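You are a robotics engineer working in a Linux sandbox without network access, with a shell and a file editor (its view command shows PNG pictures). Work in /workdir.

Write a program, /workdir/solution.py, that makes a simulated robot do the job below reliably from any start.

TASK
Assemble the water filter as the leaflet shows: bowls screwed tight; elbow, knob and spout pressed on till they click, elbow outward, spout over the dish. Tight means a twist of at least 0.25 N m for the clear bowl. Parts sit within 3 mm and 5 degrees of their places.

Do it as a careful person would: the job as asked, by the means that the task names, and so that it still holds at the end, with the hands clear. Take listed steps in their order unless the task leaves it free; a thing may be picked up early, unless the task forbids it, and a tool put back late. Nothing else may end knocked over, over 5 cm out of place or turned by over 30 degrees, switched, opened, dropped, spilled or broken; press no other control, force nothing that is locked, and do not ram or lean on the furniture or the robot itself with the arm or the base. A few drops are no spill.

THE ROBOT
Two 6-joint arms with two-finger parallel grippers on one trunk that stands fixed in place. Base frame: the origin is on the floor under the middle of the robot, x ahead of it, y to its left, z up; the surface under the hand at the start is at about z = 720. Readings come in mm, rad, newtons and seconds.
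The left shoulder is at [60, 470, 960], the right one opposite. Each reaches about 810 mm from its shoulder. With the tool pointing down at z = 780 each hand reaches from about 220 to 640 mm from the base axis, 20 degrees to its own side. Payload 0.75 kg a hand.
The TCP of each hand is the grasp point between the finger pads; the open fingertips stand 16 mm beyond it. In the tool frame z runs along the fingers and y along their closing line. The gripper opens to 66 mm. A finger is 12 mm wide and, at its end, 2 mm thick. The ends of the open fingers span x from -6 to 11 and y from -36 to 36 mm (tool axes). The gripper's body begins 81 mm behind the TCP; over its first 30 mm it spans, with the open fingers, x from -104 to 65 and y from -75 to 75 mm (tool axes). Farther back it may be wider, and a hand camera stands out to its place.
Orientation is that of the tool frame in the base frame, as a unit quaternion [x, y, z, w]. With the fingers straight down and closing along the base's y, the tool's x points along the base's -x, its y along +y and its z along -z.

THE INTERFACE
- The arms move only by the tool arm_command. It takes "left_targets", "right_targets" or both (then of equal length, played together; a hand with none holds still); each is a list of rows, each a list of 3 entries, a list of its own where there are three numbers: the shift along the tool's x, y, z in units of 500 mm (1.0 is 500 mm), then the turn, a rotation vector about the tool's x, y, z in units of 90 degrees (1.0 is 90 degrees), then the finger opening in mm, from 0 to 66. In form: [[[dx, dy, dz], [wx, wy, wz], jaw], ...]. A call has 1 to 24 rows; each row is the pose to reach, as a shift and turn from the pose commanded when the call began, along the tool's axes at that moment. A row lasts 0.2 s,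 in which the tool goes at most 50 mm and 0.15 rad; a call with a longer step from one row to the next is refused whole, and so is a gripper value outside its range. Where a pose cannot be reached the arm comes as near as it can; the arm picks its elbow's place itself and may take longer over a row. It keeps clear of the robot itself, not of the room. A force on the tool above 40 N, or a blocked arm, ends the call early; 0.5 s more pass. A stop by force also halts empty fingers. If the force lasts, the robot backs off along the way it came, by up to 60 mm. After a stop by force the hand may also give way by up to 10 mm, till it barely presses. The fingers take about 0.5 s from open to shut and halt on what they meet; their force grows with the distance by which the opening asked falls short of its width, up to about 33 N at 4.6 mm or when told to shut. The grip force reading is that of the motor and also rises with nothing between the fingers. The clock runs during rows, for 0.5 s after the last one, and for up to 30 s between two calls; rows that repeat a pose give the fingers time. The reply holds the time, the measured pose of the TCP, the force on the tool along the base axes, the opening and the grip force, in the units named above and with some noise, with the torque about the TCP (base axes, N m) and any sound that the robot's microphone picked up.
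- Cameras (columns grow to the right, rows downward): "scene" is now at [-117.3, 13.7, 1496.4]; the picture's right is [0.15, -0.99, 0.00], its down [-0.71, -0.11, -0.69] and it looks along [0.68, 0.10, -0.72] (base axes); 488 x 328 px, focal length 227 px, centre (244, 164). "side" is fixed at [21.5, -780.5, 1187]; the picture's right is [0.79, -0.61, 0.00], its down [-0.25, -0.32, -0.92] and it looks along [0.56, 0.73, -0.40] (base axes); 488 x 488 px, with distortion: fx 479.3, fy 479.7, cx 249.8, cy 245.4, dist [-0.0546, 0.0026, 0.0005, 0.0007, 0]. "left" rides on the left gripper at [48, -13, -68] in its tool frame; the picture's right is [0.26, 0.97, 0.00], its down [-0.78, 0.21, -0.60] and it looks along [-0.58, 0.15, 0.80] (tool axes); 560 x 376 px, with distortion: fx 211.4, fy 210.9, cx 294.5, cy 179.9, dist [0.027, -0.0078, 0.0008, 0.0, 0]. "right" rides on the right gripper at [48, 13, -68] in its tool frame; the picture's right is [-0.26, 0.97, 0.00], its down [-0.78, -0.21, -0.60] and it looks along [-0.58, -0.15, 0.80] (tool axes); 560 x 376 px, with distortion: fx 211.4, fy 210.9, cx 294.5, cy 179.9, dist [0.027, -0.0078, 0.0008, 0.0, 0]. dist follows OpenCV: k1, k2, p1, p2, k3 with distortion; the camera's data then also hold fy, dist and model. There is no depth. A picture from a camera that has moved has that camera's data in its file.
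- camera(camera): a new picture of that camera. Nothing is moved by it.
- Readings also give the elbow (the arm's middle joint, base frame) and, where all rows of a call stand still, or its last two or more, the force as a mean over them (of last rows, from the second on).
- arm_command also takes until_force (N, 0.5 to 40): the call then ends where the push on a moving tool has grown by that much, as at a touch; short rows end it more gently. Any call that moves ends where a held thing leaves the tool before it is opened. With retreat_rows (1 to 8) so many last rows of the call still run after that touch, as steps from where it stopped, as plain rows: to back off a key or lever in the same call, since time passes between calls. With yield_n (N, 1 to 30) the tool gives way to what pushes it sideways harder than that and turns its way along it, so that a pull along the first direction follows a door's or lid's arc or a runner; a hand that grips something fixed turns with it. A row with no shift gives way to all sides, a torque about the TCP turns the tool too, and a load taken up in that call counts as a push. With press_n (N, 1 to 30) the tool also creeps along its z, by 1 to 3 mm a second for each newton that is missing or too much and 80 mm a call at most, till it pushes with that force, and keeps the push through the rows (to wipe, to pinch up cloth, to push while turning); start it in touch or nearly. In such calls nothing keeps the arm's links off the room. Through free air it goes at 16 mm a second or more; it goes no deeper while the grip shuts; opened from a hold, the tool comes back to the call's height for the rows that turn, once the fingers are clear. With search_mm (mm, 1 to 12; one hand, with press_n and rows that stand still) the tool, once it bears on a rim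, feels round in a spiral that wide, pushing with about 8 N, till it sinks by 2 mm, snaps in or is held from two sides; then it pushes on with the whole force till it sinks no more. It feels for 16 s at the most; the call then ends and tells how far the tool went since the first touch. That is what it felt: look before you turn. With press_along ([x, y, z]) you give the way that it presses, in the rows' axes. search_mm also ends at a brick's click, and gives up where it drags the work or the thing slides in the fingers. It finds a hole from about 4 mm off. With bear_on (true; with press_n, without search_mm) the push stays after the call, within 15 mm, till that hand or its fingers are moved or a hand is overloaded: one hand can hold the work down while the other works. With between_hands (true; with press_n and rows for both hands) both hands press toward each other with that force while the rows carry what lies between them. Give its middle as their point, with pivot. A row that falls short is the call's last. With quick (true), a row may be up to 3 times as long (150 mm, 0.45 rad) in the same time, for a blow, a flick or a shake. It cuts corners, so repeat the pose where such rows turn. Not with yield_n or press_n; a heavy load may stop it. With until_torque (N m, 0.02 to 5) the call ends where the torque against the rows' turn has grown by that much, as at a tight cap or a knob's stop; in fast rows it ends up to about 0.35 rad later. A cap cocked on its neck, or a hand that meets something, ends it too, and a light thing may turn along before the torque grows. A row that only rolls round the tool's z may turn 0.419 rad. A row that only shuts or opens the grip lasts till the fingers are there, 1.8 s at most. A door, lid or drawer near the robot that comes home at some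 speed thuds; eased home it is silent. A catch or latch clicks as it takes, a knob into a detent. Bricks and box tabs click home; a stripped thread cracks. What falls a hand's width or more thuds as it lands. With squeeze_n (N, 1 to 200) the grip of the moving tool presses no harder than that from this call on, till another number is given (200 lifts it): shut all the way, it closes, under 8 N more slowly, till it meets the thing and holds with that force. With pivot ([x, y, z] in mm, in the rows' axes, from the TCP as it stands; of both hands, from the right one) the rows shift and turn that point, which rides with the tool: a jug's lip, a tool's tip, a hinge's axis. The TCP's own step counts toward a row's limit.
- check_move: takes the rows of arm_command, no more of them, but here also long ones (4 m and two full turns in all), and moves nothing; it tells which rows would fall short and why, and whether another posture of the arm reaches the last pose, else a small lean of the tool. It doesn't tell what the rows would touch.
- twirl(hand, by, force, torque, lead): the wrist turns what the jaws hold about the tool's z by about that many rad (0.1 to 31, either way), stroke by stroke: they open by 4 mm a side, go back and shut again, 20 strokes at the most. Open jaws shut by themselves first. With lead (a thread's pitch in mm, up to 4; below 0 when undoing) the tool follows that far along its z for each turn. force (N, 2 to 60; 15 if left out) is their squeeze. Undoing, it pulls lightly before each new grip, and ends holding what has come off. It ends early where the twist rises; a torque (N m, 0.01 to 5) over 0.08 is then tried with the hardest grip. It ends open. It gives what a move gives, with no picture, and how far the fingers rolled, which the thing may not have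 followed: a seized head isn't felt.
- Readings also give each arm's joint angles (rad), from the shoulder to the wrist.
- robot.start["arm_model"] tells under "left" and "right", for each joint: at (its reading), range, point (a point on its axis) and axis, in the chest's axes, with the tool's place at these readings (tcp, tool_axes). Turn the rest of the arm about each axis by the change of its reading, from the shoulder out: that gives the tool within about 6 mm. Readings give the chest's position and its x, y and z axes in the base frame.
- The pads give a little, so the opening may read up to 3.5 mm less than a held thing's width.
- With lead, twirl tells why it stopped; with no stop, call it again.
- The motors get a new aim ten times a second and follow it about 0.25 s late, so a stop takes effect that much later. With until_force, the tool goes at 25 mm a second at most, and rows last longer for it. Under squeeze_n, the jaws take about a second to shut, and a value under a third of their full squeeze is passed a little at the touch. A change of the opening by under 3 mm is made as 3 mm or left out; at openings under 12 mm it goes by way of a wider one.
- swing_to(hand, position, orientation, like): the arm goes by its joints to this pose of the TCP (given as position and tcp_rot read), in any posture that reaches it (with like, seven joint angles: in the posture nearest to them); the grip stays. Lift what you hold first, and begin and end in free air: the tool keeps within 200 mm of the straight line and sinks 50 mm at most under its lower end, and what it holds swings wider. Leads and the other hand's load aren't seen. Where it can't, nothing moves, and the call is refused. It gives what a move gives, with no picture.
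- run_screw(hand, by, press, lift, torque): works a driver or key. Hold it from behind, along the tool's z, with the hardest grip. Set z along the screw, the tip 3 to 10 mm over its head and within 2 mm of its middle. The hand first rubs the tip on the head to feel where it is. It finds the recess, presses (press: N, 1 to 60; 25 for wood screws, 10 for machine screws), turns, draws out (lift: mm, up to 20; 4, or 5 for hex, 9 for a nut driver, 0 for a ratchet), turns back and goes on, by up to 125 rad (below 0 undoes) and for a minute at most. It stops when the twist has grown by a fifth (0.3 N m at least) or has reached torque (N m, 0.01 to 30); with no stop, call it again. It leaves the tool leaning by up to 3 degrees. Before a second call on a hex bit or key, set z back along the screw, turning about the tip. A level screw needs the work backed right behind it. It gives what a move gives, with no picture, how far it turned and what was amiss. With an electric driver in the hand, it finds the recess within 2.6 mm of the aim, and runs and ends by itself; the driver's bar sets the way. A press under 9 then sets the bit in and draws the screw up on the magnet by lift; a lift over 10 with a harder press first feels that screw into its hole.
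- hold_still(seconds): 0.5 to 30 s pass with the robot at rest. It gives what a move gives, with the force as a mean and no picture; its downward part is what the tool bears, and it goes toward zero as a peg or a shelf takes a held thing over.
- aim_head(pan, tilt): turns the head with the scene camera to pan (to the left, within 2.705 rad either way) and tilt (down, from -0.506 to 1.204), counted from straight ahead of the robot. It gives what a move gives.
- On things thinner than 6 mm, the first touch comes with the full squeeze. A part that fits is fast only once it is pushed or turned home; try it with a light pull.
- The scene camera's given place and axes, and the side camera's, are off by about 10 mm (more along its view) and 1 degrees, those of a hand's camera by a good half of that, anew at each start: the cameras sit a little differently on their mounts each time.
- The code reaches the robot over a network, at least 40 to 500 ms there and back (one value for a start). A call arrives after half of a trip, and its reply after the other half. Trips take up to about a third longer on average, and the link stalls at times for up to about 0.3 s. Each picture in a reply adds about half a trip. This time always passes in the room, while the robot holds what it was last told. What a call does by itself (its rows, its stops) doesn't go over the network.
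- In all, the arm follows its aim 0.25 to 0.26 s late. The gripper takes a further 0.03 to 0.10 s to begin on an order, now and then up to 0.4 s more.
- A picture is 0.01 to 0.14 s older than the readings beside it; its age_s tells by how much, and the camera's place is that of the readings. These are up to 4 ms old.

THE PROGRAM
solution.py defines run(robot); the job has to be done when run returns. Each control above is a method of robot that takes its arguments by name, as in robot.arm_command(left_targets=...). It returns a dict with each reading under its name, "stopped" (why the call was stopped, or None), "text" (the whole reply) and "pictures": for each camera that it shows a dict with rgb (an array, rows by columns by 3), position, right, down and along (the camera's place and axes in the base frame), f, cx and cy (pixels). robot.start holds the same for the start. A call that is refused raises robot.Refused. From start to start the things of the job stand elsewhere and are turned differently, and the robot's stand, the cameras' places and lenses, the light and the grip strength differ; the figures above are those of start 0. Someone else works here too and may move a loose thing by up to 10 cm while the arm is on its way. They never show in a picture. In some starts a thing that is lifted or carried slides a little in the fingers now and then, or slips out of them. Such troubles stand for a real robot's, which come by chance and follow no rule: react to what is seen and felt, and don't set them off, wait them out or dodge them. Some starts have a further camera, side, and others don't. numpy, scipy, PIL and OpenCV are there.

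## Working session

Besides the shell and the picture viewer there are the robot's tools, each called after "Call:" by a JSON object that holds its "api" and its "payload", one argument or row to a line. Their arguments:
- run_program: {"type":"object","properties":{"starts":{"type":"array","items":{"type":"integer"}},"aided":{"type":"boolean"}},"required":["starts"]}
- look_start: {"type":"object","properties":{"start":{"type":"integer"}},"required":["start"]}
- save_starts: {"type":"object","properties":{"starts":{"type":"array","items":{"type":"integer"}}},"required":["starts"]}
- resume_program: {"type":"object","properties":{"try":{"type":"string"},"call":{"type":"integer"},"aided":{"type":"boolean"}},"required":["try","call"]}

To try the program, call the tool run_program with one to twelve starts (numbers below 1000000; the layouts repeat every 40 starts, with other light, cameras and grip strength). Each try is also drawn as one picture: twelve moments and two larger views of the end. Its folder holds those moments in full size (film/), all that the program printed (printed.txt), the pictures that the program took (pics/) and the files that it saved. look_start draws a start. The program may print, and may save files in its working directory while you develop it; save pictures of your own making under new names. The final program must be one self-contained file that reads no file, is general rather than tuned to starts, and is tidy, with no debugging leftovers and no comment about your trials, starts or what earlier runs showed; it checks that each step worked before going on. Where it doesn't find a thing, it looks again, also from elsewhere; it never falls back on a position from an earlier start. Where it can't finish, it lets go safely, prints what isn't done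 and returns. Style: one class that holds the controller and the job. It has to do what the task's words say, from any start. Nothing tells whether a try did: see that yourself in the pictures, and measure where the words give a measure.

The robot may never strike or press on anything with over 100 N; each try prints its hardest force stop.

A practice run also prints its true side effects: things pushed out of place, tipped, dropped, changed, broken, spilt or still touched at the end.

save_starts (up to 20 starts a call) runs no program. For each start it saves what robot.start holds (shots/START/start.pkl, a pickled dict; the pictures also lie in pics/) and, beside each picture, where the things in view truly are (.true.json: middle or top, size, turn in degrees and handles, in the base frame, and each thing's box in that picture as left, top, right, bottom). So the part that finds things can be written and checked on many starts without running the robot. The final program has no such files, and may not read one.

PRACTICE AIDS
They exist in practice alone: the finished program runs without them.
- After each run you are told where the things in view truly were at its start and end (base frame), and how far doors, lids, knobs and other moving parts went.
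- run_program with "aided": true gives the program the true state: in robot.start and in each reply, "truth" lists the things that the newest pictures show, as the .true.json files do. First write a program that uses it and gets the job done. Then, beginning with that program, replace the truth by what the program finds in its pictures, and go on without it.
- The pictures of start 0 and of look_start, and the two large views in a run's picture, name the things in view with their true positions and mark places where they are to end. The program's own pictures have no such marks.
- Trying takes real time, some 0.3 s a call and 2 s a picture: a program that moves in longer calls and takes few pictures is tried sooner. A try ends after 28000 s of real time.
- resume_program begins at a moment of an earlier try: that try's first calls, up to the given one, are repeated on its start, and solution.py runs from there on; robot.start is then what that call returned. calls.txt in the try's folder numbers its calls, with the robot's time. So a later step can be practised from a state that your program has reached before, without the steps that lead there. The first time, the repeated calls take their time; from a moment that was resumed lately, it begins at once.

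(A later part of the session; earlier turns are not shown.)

```bash
cd /workdir && cat dev/src/g_handle.py
```

```text
    # ------------------------------------------------------------ taking and putting

    def screens(self, thing):
        """The shapes that may hide a thing, or the base, from a camera."""
        near = [(other.kind.form, other.pose) for other in self.things
                if other is not thing and other.pose is not None and other.name != 'ring']
        return near + ([(BASE.form, self.base)] if thing else [])

    def refit(self, views, thing, guess, mm, degrees, reaches):
        """Fits a resting thing that may be off by mm sideways and upward, and by degrees of tilt and yaw."""
        known = belief(np.repeat(mm, (2, 1)), np.repeat(degrees, (2, 1)), inv(guess) @ shift(guess[:3, 3]))
        return fit(views, thing.kind.form, guess, known, reaches, self.screens(thing))

    def grip(self, move):
        """Looks at a thing from ever closer and grips it."""
        arm, thing, hold = move.arm, move.thing, move.grip
        arm.jaw, thing.in_doubt = opening_for(move.width), True
        height, tilt = dict(spout=(1.3, 1), elbow=(1.5, 4), ring=(4, 4)).get(thing.name, (1.5, 1.5))
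        self.travel(arm, self.solve(arm, thing.pose @ hold @ shift(-STAND_OFF * Z)))
        for back, slide, reaches in ((25, 10, (14, 8, 5, 3, 2)), (0, 3, (6, 3, 2))):
            view = self.look(arm)
            result = self.refit([view], thing, thing.pose, (slide if thing.seat is None else 1.5, height), (tilt, slide), reaches)
            self.note('close', thing.name, result.share, result.count, untwist(inv(thing.pose) @ result.pose) * [1, 1, 1, 57, 57, 57], view=view, fits=[result])
            if result.share < thing.kind.clarity:
                raise Trouble(f'the {thing.name} is not where it was')
            thing.pose = result.pose
            if back:
                self.glide(arm, thing.pose @ hold @ shift(-back * Z))
        goal = thing.pose @ hold
        goal[2, 3] += max(TABLE + 1 - carry(goal, hand_balls(arm.side, arm.jaw)[:, :3])[:, 2].min(), 0)
        try:
            self.arrive(arm, goal, 8 * Z, goal[:3, 2], 0.9)
        except OutOfReach:
            if norm((self.tool(arm) - goal)[:3, 3]) > move.width / 3:
                raise
        self.set_jaw(arm, 0, squeeze_n=200)
        self.note('gripped', self.reading(arm, 'width'), self.reading(arm, 'grasp_force'))
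        if not max(move.width - 7, 1.5) < self.reading(arm, 'width') < move.width + 1.8:
            raise Trouble(f'the fingers missed the {thing.name}')
        pose = inv(self.tool(arm)) @ thing.pose
        pose[1, 3] -= carry(pose @ hold, PAD)[1]
        arm.load = NS(thing=thing, pose=pose, width=move.width, origin=thing.pose)

    def check_load(self, arm):
        """Sees how the load sits between the pads, where it may have slid or swung."""
        load, view = arm.load, self.look(arm)
        if not max(load.width - 7, 1.5) < view.width < load.width + 4:
            raise Trouble(f'the {load.thing.name} has slipped')
        guess, pads = view.tool @ load.pose, inv(load.pose) @ shift(PAD)
        known = belief((3, 0.4, 3), (4 if load.thing.name == 'spout' else 1.5, 5, 1.5), pads)
        result = max((fit([view], load.thing.kind.form, guess, known, reaches) for reaches in ((4, 3, 2), (16, 9, 5, 3, 2))),
                     key=lambda result: result.count)
        self.note('held', load.thing.name, result.share, result.count, untwist(inv(guess) @ result.pose) * [1, 1, 1, 57, 57, 57], self.reading(arm, 'width'), view=view, fits=[result])
        if result.share > load.thing.kind.clarity:
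            load.pose = inv(view.tool) @ result.pose
        load.thing.pose = view.tool @ load.pose
        return view

    def track_base(self, *views):
        """Follows the base, which slides under a light push, and all that sits on it. Returns its pose as the views have it."""
        result = fit(views, BASE.form, self.base, belief((4, 4, 2), (0.4, 0.4, 0.8)), (10, 6, 3, 2), self.screens(None))
        if len(views) == 1 and len(result.edges[0].points) < 25:
            return self.base
        if result.share < 0.7:
            starts = [*self.base @ shift(circle(16, 0, 6))] + ([self.spot_base(views)] if len(views) > 1 else [])
            results = [fit(views, BASE.form, start, belief((15, 15, 2), (0.4, 0.4, 4)), (24, 16, 10, 6, 3, 2), self.screens(None)) for start in starts]
            result = max([result] + [other for other in results if other.count > 35], key=lambda result: result.merit)
        self.note('base', result.share, result.count, untwist(inv(self.base) @ result.pose) * [1, 1, 1, 57, 57, 57], view=views[0], fits=[result])
        if result.share < 0.5:
            raise Trouble('the base is not where it was')
        before, self.base = self.base, shift([*result.pose[:2, 3], TABLE]) @ spin(2, yaw_of(result.pose))
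        for thing in self.things:
            if thing.seat is not None:
                thing.pose = self.base @ inv(before) @ thing.pose
        return result.pose

    def hover(self, move):
        """Brings the load over where it is to go, and returns the tool pose that would put it there."""
        arm, kind, to_seat = move.arm, move.thing.kind, move.stopover is None
        place = self.base @ move.seat if to_seat else move.stopover
        if kind.symmetric or to_seat and move.thing.name == 'spout':
            place = frame(place[:3, 3], place[:3, 2], (move.put @ arm.load.pose)[:3, 0])
        seat, above = inv(self.base) @ place, shift((kind.rise if to_seat else LIFT) * Z)
        self.travel(arm, self.solve(arm, above @ place @ inv(arm.load.pose)))
        view = self.check_load(arm)
        goal = (self.track_base(view) @ seat if to_seat else place) @ inv(arm.load.pose)
        self.glide(arm, above @ goal)
        return goal

    def back_off(self, arm, way):
        self.glide(arm, shift(way) @ self.tool(arm))
        self.swing(arm, self.joints(arm))

    def release(self, arm):
        load, arm.load = arm.load, None
        load.thing.pose = self.tool(arm) @ load.pose
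        self.set_jaw(arm, opening_for(load.width))
        self.back_off(arm, -STAND_OFF * self.tool(arm)[:3, 2])

    def set_down(self, arm, goal):
        """Lowers the load till it bears, and lets go."""
        self.arrive(arm, shift(8 * Z) @ goal, arm.load.pose[:3, 3], -Z, 2)
        self.press(arm, 2, 6)
        self.release(arm)

    def lower_in(self, move):
        """Lowers the load into its seat or onto its peg, feeling round for it if it stops on the rim."""
        arm, kind = move.arm, move.thing.kind
        for _ in range(3):
            goal = self.hover(move)
            self.arrive(arm, shift((kind.mouth + 7) * Z) @ goal, arm.load.pose[:3, 3], -Z)
            for options in ({}, dict(search_mm=4)):
                self.press(arm, 4, 6, **options)
                height = (self.tool(arm) @ arm.load.pose - goal @ arm.load.pose)[2, 3]
                self.note('lowered', move.thing.name, untwist(inv(goal @ arm.load.pose) @ self.tool(arm) @ arm.load.pose) * [1, 1, 1, 57, 57, 57], self.reading(arm, 'wrist_force'), self.reply['stopped'])
                if height < kind.drop + max(kind.mouth / 2, 4):
                    return
            self.back_off(arm, (kind.rise - height) * Z)
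        raise Trouble(f'the {move.thing.name} does not go into its seat')

    # ------------------------------------------------------------ the joints of the filter

    def hook_ring(self, move):
        """Hooks the ring's far side over the neck, draws it snug, levels it and lets it fall."""
        arm, goal = move.arm, self.hover(move)
        centre = (goal @ arm.load.pose)[:3, 3]
        held = unit((carry(goal, PAD) - centre) * [1, 1, 0])
        far = frame(centre - 25 * held, Z, held)
        stages = [far @ shift([-slack, 0, NECK_TOP - DECK + height]) @ spin(1, -tilt) @ inv(far) @ goal
                  for tilt, height, slack in ((HOOK, 5, 2.5), (HOOK, -4.5, 2.5), (HOOK, -4.5, -3), (0.62 * HOOK, -6, -4))]
        self.arrive(arm, stages[0], arm.load.pose[:3, 3], -Z)
        for stage in stages[1:]:
            self.glide(arm, stage, 3)
            self.note('hook', untwist(inv(far) @ self.tool(arm) @ inv(goal) @ far) * [1, 1, 1, 57, 57, 57] - [0, 0, NECK_TOP - DECK, 0, 0, 0], self.reading(arm, 'wrist_force'))
        self.relax(arm)
        arm.load = None
        self.set_jaw(arm, 16)
        self.back_off(arm, LIFT * Z)

    def wipe_ring(self, ring, pose):
        """Wipes the high side of a cocked ring off the neck's rim with the shut fingertips."""
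        out = unit(-pose[:3, 2] * [1, 1, 0])
        spot = frame(ring.pose[:3, 3] + 25.5 * out + (NECK_TOP - DECK + 8) * Z, Z, out)
        lean, aside, roll = np.radians(mesh((-10, 0, 10, 20, 30), (-30, -15, 0, 15, 30), (0, 180)))
        poses = spot @ spin(0, aside) @ pointing(np.zeros(3), 0, lean, roll) @ shift(-TIP)
        arm, tool = self.best_pose(poses, 3 * np.abs(aside) + 6 * np.abs(lean - 0.1), 0, ring)
        arm.jaw, base = 0.0, self.base
        self.travel(arm, self.solve(arm, shift(30 * Z) @ tool))
        self.arrive(arm, self.track_base(self.look(arm)) @ inv(base) @ tool, TIP, -Z)
        self.press(arm, 3, 4)
        self.note('wipe', carry(inv(spot) @ self.tool(arm), TIP), self.reading(arm, 'wrist_force'))
        self.press(arm, 3, 8, aside=6 * out)
        self.note('wipe', carry(inv(spot) @ self.tool(arm), TIP), self.reading(arm, 'wrist_force'))
        self.back_off(arm, LIFT * Z + 4 * out)

    def press_home(self, thing):
        """Takes a part that stands on its peg, turns it toward its place and, once there, presses it on."""
        move = self.plan_turn(thing)
        self.note('turn', move.arm.name, move.cost, np.degrees(move.yaws[[0, -1]]), np.degrees(angle((thing.pose @ move.grip)[:3, 2], -Z)), move.arrives)
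        self.grip(move)
        arm, load = move.arm, move.arm.load
        load.origin, eased = None, shift((thing.pose[2, 3] - TABLE - DECK + 3) * Z)
        yaws = np.linspace(*move.yaws[[0, -1]], 5 * len(move.yaws))
        self.follow(arm, self.solve(arm, eased @ self.base @ thing.seat @ spin(2, yaws) @ inv(load.pose)), 10)
        if move.arrives:
            seat = self.track_base(self.check_load(arm)) @ thing.seat @ spin(2, yaws[-1])
            self.settle(arm, eased @ seat @ inv(load.pose), PAD, Z, 1.2)
            self.press(arm, 4, 4)
            self.note('lowered', thing.name, untwist(inv(seat) @ self.tool(arm) @ load.pose) * [1, 1, 1, 57, 57, 57], self.reading(arm, 'wrist_force'))
            thing.fast = self.push_till_click(arm, load.pose[:3, 3])
        self.release(arm)
        thing.in_doubt = False

    def screw(self, bowl):
        """Runs a bowl down its thread, stroke by stroke, and tightens it. The light grip slips at the thread's end."""
        arm, stroke = self.stroke_for(bowl)
        arm.jaw, turned = 66.0, 0.0
        self.travel(arm, self.solve(arm, shift(35 * Z) @ self.base @ bowl.seat @ stroke[0]))
        sinking = shift(np.outer(np.linspace(0, 1 + PITCH * len(stroke) / 36, len(stroke)), -Z))
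        while turned < 5:
            seat = self.track_base(self.look(arm)) @ bowl.seat
            self.glide(arm, seat @ stroke[0], 8)
            self.settle(arm, seat @ stroke[0], 8 * Z, Z, 1.2)
            self.set_jaw(arm, 0, squeeze_n=12)
            stopped = self.follow(arm, self.solve(arm, seat @ sinking @ stroke)[1:], until_torque=0.14)
            count = norm(untwist(inv(seat @ stroke) @ self.tool(arm))[:, 3:]).argmin()
            turned += max(count, 1) / 36
            self.note('stroke', turned, self.twist_felt(arm), self.reading(arm, 'wrist_force'), self.reading(arm, 'width'), bool(stopped))
            bowl.fast = bool(stopped or self.twist_felt(arm) > 0.2) and self.tighten(arm)
            self.set_jaw(arm, 66)
            if bowl.fast:
                break
            self.follow(arm, self.solve(arm, seat @ stroke[count::-1]))
        self.back_off(arm, LIFT * Z)

    def tighten(self, arm):
        """Rolls the wrist on in small steps with the full grip. Tells whether the twist rose far enough."""
        self.set_jaw(arm, 0, squeeze_n=200)
        for _ in range(16):
            step = np.clip(0.8 * GIVE[5] * (TIGHT + 0.08 - self.twist_felt(arm)), 0.004, 0.012)
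            self.send(arm, np.tile(arm.aim + [0, 0, 0, 0, 0, step], (3, 1)))
            self.note('tighten', self.twist_felt(arm), self.joints(arm)[5] * 57)
            if self.twist_felt(arm) > TIGHT:
                return True
        return False

    def inspect(self, thing):
        """Sees how a thing lies at its seat, from several sides unless the first look is good.

        Tells whether it is in its place, and its pose if it is there at all.
        """
        views, kind = [self.look(self.last_arm)], thing.kind
        starts, known = [UPRIGHT], belief((1, 1, 4), (1.5, 1.5, 10))
        if thing.name == 'ring':
            starts, known = [UPRIGHT, *spin(2, AROUND[::2]) @ shift([26.5, 0, 2]) @ spin(1, 0.3) @ shift([-27, 0, -2])], belief(1, 1.5)
        elif not kind.symmetric:
            starts = spin(2, yaw_of(inv(self.base @ thing.seat) @ thing.pose) + np.radians(np.arange(-24, 25, 6)))
        for again in (False, True):
            if again:
                views = self.views_of(carry(thing.pose, kind.middle), 3, away=np.add((130, 190), kind.middle[2] / 2))
            seat = self.track_base(*views) @ thing.seat
            result = max((fit(views, kind.form, seat @ start, known, (6, 4, 3, 2), self.screens(thing)) for start in starts), key=lambda result: result.merit)
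            error = untwist(inv(seat) @ result.pose)
            self.note('inspect', thing.name, result.share, result.count, error * [1, 1, 1, 57, 57, 57], view=views[0], fits=[result])
            seen = result.share > kind.clarity and result.count > 15
            seated = seen and norm(error[:3]) < 2.5 and norm(error[3:5 if kind.symmetric else 6]) < np.radians(4)
            if seated or again:
                return seated, result.pose if seen else None

    # ------------------------------------------------------------ the job

    def carry_out(self, move):
        """Takes a thing and leaves it in its seat or at a stopover."""
        arm, thing = move.arm, move.thing
        self.note('move', thing.name, arm.name, move.cost, move.leg, np.degrees(angle((thing.pose @ move.grip)[:3, 2], -Z)), np.degrees(angle(move.put[:3, 2], -Z)), move.width, move.stopover is None)
        thing.tried.append((arm, thing.pose @ move.grip))
        self.grip(move)
        self.glide(arm, shift(self.lift_for(thing) * Z) @ self.tool(arm))
        self.check_load(arm)
        if move.stopover is not None:
            self.set_down(arm, self.hover(move))
            thing.pose = move.stopover
        else:
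            if thing.name == 'ring':
                self.hook_ring(move)
            else:
                self.lower_in(move)
                thing.fast = thing.name in ('elbow', 'knob') and self.push_till_click(arm, arm.load.pose[:3, 3])
                self.release(arm)
            seat = self.base @ move.seat
            thing.seat, thing.pose = move.seat, seat if thing.kind.symmetric else frame(seat[:3, 3], Z, thing.pose[:3, 0])
        thing.in_doubt = False

    def finish(self, thing):
        """Works on a thing that was left in its seat. Tells whether it is done; if it has to be taken anew, it loses its seat."""
        if thing.name == 'bowl' and not thing.fast:
            self.screw(thing)
        seated, pose = self.inspect(thing)
        if thing.fast or seated and thing.name not in PRESS_FITS + ('bowl',):
            if not seated:
                print(f'The {thing.name} is fast, but does not look quite in its place.')
            return True
        if pose is None:
            thing.seat, thing.in_doubt = None, True
        elif thing.name == 'ring':
            self.wipe_ring(thing, pose)
        elif thing.name in PRESS_FITS:
            thing.pose = pose
            self.press_home(thing)
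        else:
            thing.seat, thing.pose = None, pose
        return False

    def free_hands(self):
        """Puts back what a hand still carries, and draws the hands out from among the parts."""
        for arm in self.arms:
            if arm.load and arm.load.origin is not None and self.reading(arm, 'width') > 1.5:
                goal = arm.load.origin @ inv(arm.load.pose)
                self.travel(arm, self.solve(arm, shift(LIFT * Z) @ goal))
                self.set_down(arm, goal)
            arm.load = None
            if self.tool(arm)[2, 3] < TABLE + 190:
                self.set_jaw(arm, opening_for(self.reading(arm, 'width')))
                self.back_off(arm, 15 * Z - 30 * self.tool(arm)[:3, 2])

    def recover(self):
        """Frees the hands after a mishap, and finds the base and all that is in doubt."""
        self.free_hands()
        self.track_base(*self.views_of(self.base[:3, 3], 3, 80, (220, 300)))
        for thing in self.things:
            if thing.in_doubt and thing.seat is None:
                self.seek(thing)
            thing.in_doubt = False

    def persist(self, attempt, *arguments):
        """Repeats an attempt till it tells of success, setting things right after each mishap."""
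        trouble = None
        for _ in range(8):
            try:
                if trouble or any(thing.in_doubt for thing in self.things):
                    self.recover()
                    trouble = None
                if attempt(*arguments):
                    return
            except Trouble as mishap:
                trouble = mishap
                self.note('trouble', trouble, loud=True)
        raise trouble or Trouble('it would not go')

    def loose(self, name):
        return [thing for thing in self.named(name) if thing.seat is None]

    def fit_part(self, name, seat):
        """Takes a step of the leaflet one stage on. Tells whether it is done."""
        for thing in self.things:
            if thing.seat is seat:
                return self.finish(thing)
        move = min((self.plan(thing, seat) for thing in self.loose(name)), key=lambda move: move.cost)
        if not np.isfinite(move.cost):
            raise Trouble(f'no hand can bring the {name} to its seat')
        self.carry_out(move)
        return False

    def clear_early(self, thing):
        """Moves a part that the growing filter would shut in to a roomier place, while it can still be reached."""
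        turn = max(index for index, (name, _) in enumerate(STEPS) if name == thing.name)
        gone = [thing] + [other for name, _ in STEPS[:turn] for other in self.named(name)]
        later = self.obstacles(gone) + [(KINDS[name].room, self.base @ seat) for name, seat in STEPS[:turn]]
        cost = self.plan(thing, STEPS[turn][1], later).cost
        move = self.plan(thing, STEPS[turn][1], later, early=True) if cost > 4.5 else None
        if move and move.cost < cost - 1:
            self.carry_out(move)
        return True

    def prepare(self):
        views = self.calibrate()
        self.things = [NS(name=name, kind=KINDS[name], pose=None, seat=None, fast=False, in_doubt=False, tried=[])
                       for name in [*KINDS] + 2 * ['ring', 'bowl']]
        self.survey(self.things, views)
        self.unseen = []

    def beside_base(self):
        return [thing for thing in self.things if thing.name in {name for name, _ in STEPS[3:]}
                and distance(BASE.room, carry(inv(self.base) @ thing.pose, thing.kind.middle)) < 130]

    def assemble(self):
        self.prepare()
        for thing in self.beside_base():
            self.persist(self.clear_early, thing)
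        for name, seat in STEPS:
            self.persist(self.fit_part, name, seat)
        for arm in self.arms:
            self.travel(arm, arm.home)
```

```bash
cd /workdir && for d in runs/032_*; do echo "== $d"; grep -E "base|trouble|push|lowered|inspect|turn|held" $d/log.txt | cut -c1-130; done | head -150; df -h /workdir | tail -1; du -sh runs
```

```text
== runs/032_start131
#106 held spout 0.67 38 [-0.14 0.82 -1.64 3.9 0.59 -0.34] [20.5]
#108 held spout 0.61 36 [0.08 -1.14 -0.55 -3.5 -0.35 0.03] [20.5]
#130 held spout 0.87 66 [0.19 -1.04 -0.42 -1.87 -0.47 0.40] [20.5]
#133 held spout 0.53 46 [0.82 1.29 -4.1 -1.92 -2.36 2.05] [20.5]
#133 base 0.88 28 [-0.62 1.17 -0.04 0.03 -0.15 0.26]
#138 lowered spout [-1.19 -0.60 17.0 0.15 0.42 -0.26] [-6.3 -3.0 7.1] None
#139 lowered spout [2.04 -1.64 9.7 0.26 0.66 -0.23] [-1.70 0.00 0.20] stopped in row 6 (right hand): it sank and bears again, or i
#143 held spout 0.48 41 [0.07 1.20 -0.24 0.05 -0.12 0.10] [20.5]
#143 base 0.91 29 [0.20 0.87 -0.41 0.02 -0.09 -0.00]
#148 lowered spout [-1.54 -1.31 16.6 -0.18 0.38 -0.26] [-4.3 -2.70 6.9] None
#149 lowered spout [3.2 0.42 8.6 -1.23 1.36 0.36] [-2.70 -0.30 0.60] stopped in row 6 (right hand): it sank and bears again, or is
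#153 held spout 0.51 43 [0.17 0.46 0.02 -0.10 -0.04 -0.09] [20.5]
#153 base 0.74 31 [-0.56 -0.59 -0.45 0.05 -0.08 -0.07]
#162 lowered spout [1.88 -1.17 14.2 -0.09 -0.70 0.41] [-5.9 -2.30 7.7] None
#163 lowered spout [2.82 0.56 9.1 -0.68 -0.20 0.32] [-2.50 0.50 -1.60] stopped in row 6 (right hand): it sank and bears again, or 
#165 trouble the spout does not go into its seat
#183 base 0.83 494 [0.87 -1.99 0.64 0.05 0.09 -0.25]
#203 held spout 0.75 47 [0.55 -0.01 0.06 -1.92 -1.65 1.32] [20.5]
#206 held spout 0.49 31 [-0.25 1.10 -0.10 1.60 0.82 -0.69] [20.5]
#206 base 1.00 37 [-0.29 0.04 0.13 0.20 0.08 -0.01]
#213 lowered spout [0.25 0.27 13.0 -0.99 -0.14 0.36] [-5.6 -2.50 7.5] None
#214 lowered spout [0.61 2.69 0.31 -1.54 0.57 -0.80] [0.00 0.00 -0.70] stopped in row 6 (right hand): it sank and bears again, or 
#218 base 0.96 49 [-0.61 0.23 0.45 0.01 0.01 -0.00]
#218 inspect spout 0.73 61 [-0.03 0.40 -1.26 -0.18 -0.03 -64.3]
#225 base 0.98 499 [0.47 -0.27 0.16 0.08 0.12 -0.15]
#225 inspect spout 0.66 293 [-0.00 -0.10 -0.44 0.09 0.52 -62.3]
#225 turn right 0.48 [-62.6 0.00] 0.46 True
#234 held spout 0.60 72 [-4.1 0.15 1.02 -0.01 2.28 -0.71] [8.6]
#234 base 0.97 73 [0.03 0.12 -0.04 -0.03 0.00 0.01]
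#237 lowered spout [-3.5 2.85 1.53 0.35 0.77 0.27] [-3.0 -2.40 10.0]
#238 push 10 [0.40 -0.30 12.7] [500.7 -207.1 882.8] False None
#239 push 18 [-5.8 -3.0 14.8] [499.7 -208.8 880.8] True None
#244 base 1.00 54 [-0.17 -0.22 0.12 -0.00 0.00 -0.00]
#244 inspect spout 0.62 82 [0.01 -0.20 -0.37 0.75 0.09 9.2]
#251 base 0.96 358 [-0.01 0.13 0.06 0.06 0.09 -0.03]
#251 inspect spout 0.70 335 [-0.42 -0.71 -2.75 0.52 -0.19 6.0]
#251 truth base [474.0, -99.0] -90.0 spout[13, -147, 107] y-91 t0
== runs/032_start132
#103 held spout 0.73 41 [-0.09 1.41 0.30 1.65 0.03 0.47] [21.0]
#105 held spout 0.47 25 [0.24 0.22 0.13 1.99 -0.27 0.72] [21.0]
#105 base 0.87 41 [-0.21 0.15 0.48 0.01 -0.00 0.05]
#109 lowered spout [-1.02 -2.04 13.7 -0.85 -0.01 0.11] [-5.0 -0.70 6.8] None
#110 lowered spout [-1.45 2.14 -0.93 -1.36 -0.73 1.07] [-0.20 -0.60 3.1] stopped in row 6 (right hand): it sank and bears again, o
#114 base 0.97 70 [-0.47 -0.03 0.76 0.04 0.01 0.05]
#114 inspect spout 0.36 23 [0.09 0.00 -0.82 0.03 0.21 -112.0]
#122 base 0.97 506 [0.91 -0.12 0.25 0.10 0.14 -0.12]
#122 inspect spout 0.67 330 [-0.30 -0.21 -1.09 0.97 -0.15 -86.3]
#122 turn right 0.63 [-86.7 0.00] 0.77 True
#131 held spout 0.58 64 [2.56 -1.17 2.67 -0.54 -1.09 -0.86] [8.4]
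#131 base 1.00 32 [-0.47 -0.00 0.06 0.00 -0.00 0.10]
#134 lowered spout [-0.97 0.83 2.56 0.30 0.24 0.27] [1.20 -0.50 6.3]
#135 push 10 [0.80 -0.60 9.0] [455.0 -161.9 883.9] False None
#136 push 18 [-2.60 -3.1 17.5] [454.5 -162.7 882.4] False None
#137 push 24 [0.90 -1.20 19.1] [453.7 -163.3 874.2] True None
#142 base 0.93 55 [0.00 -0.20 0.76 -0.04 -0.01 0.03]
#142 inspect spout 0.53 31 [-0.01 0.06 0.20 -0.18 -0.10 -10.3]
#149 base 0.93 275 [0.26 -0.21 -0.18 0.21 0.10 -0.05]
#149 inspect spout 0.61 296 [-0.68 -0.48 -1.30 0.25 -1.26 1.45]
#149 truth base [425.0, -48.0] -90.0 spout[14, -148, 107] y-90 t0
== runs/032_start133
#108 held spout 0.62 33 [0.12 0.29 0.04 -0.78 -0.57 0.40] [20.5]
#111 held spout 0.47 25 [-0.37 -4.4 -0.19 -1.59 0.69 -0.59] [20.5]
#111 base 0.88 44 [-0.19 -0.71 0.12 0.12 0.04 -0.16]
#117 lowered spout [0.00 -0.26 8.8 -0.21 -0.54 0.06] [-4.3 -1.70 5.1] None
#118 lowered spout [-0.66 -1.24 -1.69 -0.17 0.02 -1.30] [-0.50 0.90 -1.40] stopped in row 6 (right hand): it sank and bears again,
#122 base 0.96 52 [0.38 0.49 0.19 -0.02 0.01 -0.07]
#122 inspect spout 0.62 39 [0.04 -0.35 0.25 0.06 -0.81 -73.0]
#129 base 0.95 226 [0.07 0.44 0.09 -0.00 0.04 0.07]
#129 inspect spout 0.65 327 [-0.09 -0.58 2.41 0.58 1.20 -60.5]
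#129 turn right 0.47 [-60.9 0.00] 1.24 True
#138 held spout 0.53 60 [-0.45 1.51 -0.64 0.70 0.44 -0.69] [8.6]
#138 base 1.00 30 [0.23 -0.30 -0.02 0.01 0.00 0.06]
#144 lowered spout [-5.6 5.2 3.8 1.45 0.40 -0.02] [-0.40 0.70 11.6]
#145 push 10 [-0.80 0.00 12.8] [456.8 -104.6 888.4] False None
#146 push 18 [-5.6 -4.7 15.8] [455.8 -105.2 885.7] True None
#151 base 0.89 42 [-0.34 -0.01 0.49 -0.04 -0.01 0.06]
#151 inspect spout 0.61 57 [0.18 0.11 -2.35 -0.33 0.73 -3.8]
#151 truth base [425.0, 2.0] -90.0 spout[12, -147, 107] y-93 t0
== runs/032_start134
#101 held spout 0.81 60 [0.43 0.29 -0.25 1.08 -0.98 1.00] [20.6]
#104 held spout 0.74 52 [-0.04 0.21 0.73 -2.03 -0.33 0.14] [20.6]
#104 base 0.76 29 [-0.61 0.74 -0.01 0.10 -0.08 0.36]
#111 lowered spout [-0.81 -1.45 15.6 -0.67 0.82 -0.38] [-5.3 -3.7 8.0] None
#112 lowered spout [2.23 0.64 3.5 -2.03 1.62 -0.70] [-0.90 0.50 3.2] stopped in row 6 (right hand): it sank and bears again, or is
#116 base 0.61 28 [-2.49 -1.32 -1.05 0.11 -0.05 -0.30]
#116 inspect spout 0.52 63 [0.01 0.01 0.78 0.27 0.74 -41.9]
#123 base 0.96 212 [2.80 -0.09 0.27 0.01 0.06 -0.16]
#123 inspect spout 0.72 342 [-0.18 -1.02 -0.44 0.78 0.67 -44.8]
#123 turn right 0.37 [-45.0 0.00] 0.96 True
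#132 held spout 0.59 69 [0.46 -1.33 1.55 -0.64 0.04 0.08] [8.5]
#132 base 1.00 33 [-0.24 -0.00 0.05 0.00 -0.00 0.07]
#138 lowered spout [-3.1 0.42 1.76 0.30 0.52 0.03] [-0.40 0.70 6.2]
#139 push 10 [-2.10 -0.80 9.3] [444.9 -111.1 883.9] False None
#140 push 18 [-1.90 0.20 17.4] [444.7 -111.8 882.3] False None
#141 push 24 [-1.80 -0.80 19.0] [443.6 -112.8 871.7] True None
#146 base 0.98 61 [0.47 0.56 0.47 -0.03 -0.01 0.05]
#146 inspect spout 0.64 58 [0.16 -0.01 -1.50 -0.03 0.89 -1.88]
#146 truth base [425.0, 1.0] -90.0 spout[13, -147, 107] y-91 t0
== runs/032_start136
#105 held spout 0.58 45 [-0.45 2.83 2.19 0.97 0.44 -0.49] [20.5]
#108 held spout 0.83 63 [0.04 1.25 0.05 0.80 -0.34 0.38] [20.7]
#108 base 0.61 28 [0.23 0.05 -0.01 0.03 -0.00 0.18]
#114 lowered spout [-0.12 -1.43 14.6 -0.21 -0.15 0.13] [-5.8 -5.3 6.6] None
#115 lowered spout [3.9 1.25 1.13 -1.70 0.82 -0.23] [-0.40 -0.30 1.00] stopped in row 6 (right hand): it sank and bears again, or 
#119 base 0.33 24 [-3.1 -1.86 -0.92 0.10 -0.03 -0.40]
#119 trouble the base is not where it was
#130 base 0.93 590 [-0.98 -1.18 0.39 -0.04 -0.08 -0.37]
#131 base 1.00 211 [-0.12 0.00 0.15 -0.05 -0.04 0.01]
#131 inspect spout 0.00 0 [0.00 0.00 0.00 0.00 -0.00 -69.5]
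#140 base 0.98 278 [-0.17 -0.31 0.37 -0.00 0.11 -0.04]
#140 inspect spout 0.66 304 [-0.21 -0.41 -0.39 0.31 -0.79 -39.8]
#140 turn right 0.35 [-40.0 0.00] 9.30 True
#150 held spout 0.65 74 [-2.64 -2.88 0.65 -1.26 0.13 -0.45] [8.6]
#150 base 0.97 83 [-0.04 -0.03 0.38 0.08 0.02 0.05]
#155 lowered spout [-5.3 0.11 0.69 0.04 1.01 0.23] [2.30 4.1 2.90]
#156 push 10 [2.60 4.2 11.4] [444.9 -63.0 880.6] False None
#157 push 18 [-0.50 1.60 17.1] [444.4 -63.6 880.1] False None
#158 push 24 [1.90 3.2 18.2] [443.3 -65.4 870.6] True None
#163 base 0.83 58 [0.37 -0.00 0.37 -0.00 -0.00 0.00]
#163 inspect spout 0.49 26 [0.05 0.15 0.41 -0.12 -0.08 -11.4]
#170 base 0.96 312 [-0.39 0.12 0.35 0.06 0.08 -0.06]
#170 inspect spout 0.68 318 [-0.15 -0.34 -3.4 0.85 -0.20 8.7]
#170 truth base [424.0, 50.0] -90.0 spout[13, -147, 107] y-91 t0
== runs/032_start137
#103 held spout 0.78 69 [-0.34 -0.07 2.04 1.89 0.44 -0.53] [20.5]
#106 held spout 0.57 52 [0.51 0.46 -0.01 1.49 -1.85 1.95] [20.8]
#106 base 0.48 29 [0.07 0.38 -0.47 0.12 -0.06 0.12]
#106 trouble the base is not where it was
#126 base 0.88 456 [-0.01 0.09 0.23 -0.03 -0.08 0.01]
#151 held spout 0.57 28 [0.13 1.19 -0.14 1.37 -0.38 0.36] [20.5]
#154 held spout 0.50 25 [0.22 -0.72 0.01 -1.98 -0.91 0.91] [20.5]
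#154 base 0.95 41 [0.41 -0.03 -0.03 0.01 -0.01 -0.25]
#160 lowered spout [-0.33 -0.37 7.3 -0.65 0.55 -0.49] [-3.1 -3.5 5.6] None
#161 lowered spout [-0.41 -0.51 2.49 -1.21 0.61 -0.45] [-1.70 -1.80 1.90] stopped in row 6 (right hand): it sank and bears again, 
#165 base 0.97 70 [-0.33 -0.65 0.18 0.03 -0.01 0.02]
#165 inspect spout 0.52 36 [-0.02 -0.10 -0.14 -0.09 -0.34 -67.3]
#173 base 0.91 193 [0.04 0.02 0.19 -0.06 0.02 0.16]
#173 inspect spout 0.67 339 [-0.06 -0.82 1.18 1.27 0.97 -66.6]
#173 turn right 0.51 [-66.9 0.00] 1.52 True
#182 held spout 0.50 57 [-2.53 -1.29 -0.39 -0.64 1.40 -0.44] [8.6]
#182 base 1.00 25 [-0.20 -0.00 0.06 -0.00 -0.01 0.06]
#186 lowered spout [-4.2 1.26 2.69 0.28 0.70 0.47] [-3.0 -2.30 8.3]
#187 push 10 [-3.2 -3.5 10.8] [453.6 -108.1 886.1] False None
#188 push 18 [-2.80 -3.2 20.0] [452.6 -109.1 883.2] True None
#193 base 1.00 54 [0.03 0.63 0.37 -0.03 -0.01 0.01]
#193 inspect spout 0.61 74 [0.05 -0.19 -0.60 0.94 0.22 9.0]
#199 base 0.99 170 [0.35 -0.25 0.19 -0.05 0.04 -0.10]
#199 inspect spout 0.71 330 [-0.43 -0.49 -2.86 0.46 -0.76 2.13]
#199 truth base [425.0, 2.0] -90.0 spout[14, -148, 107] y-91 t0
/dev/vda        252G  4.2G   77G   6% /
2.7G	runs
```

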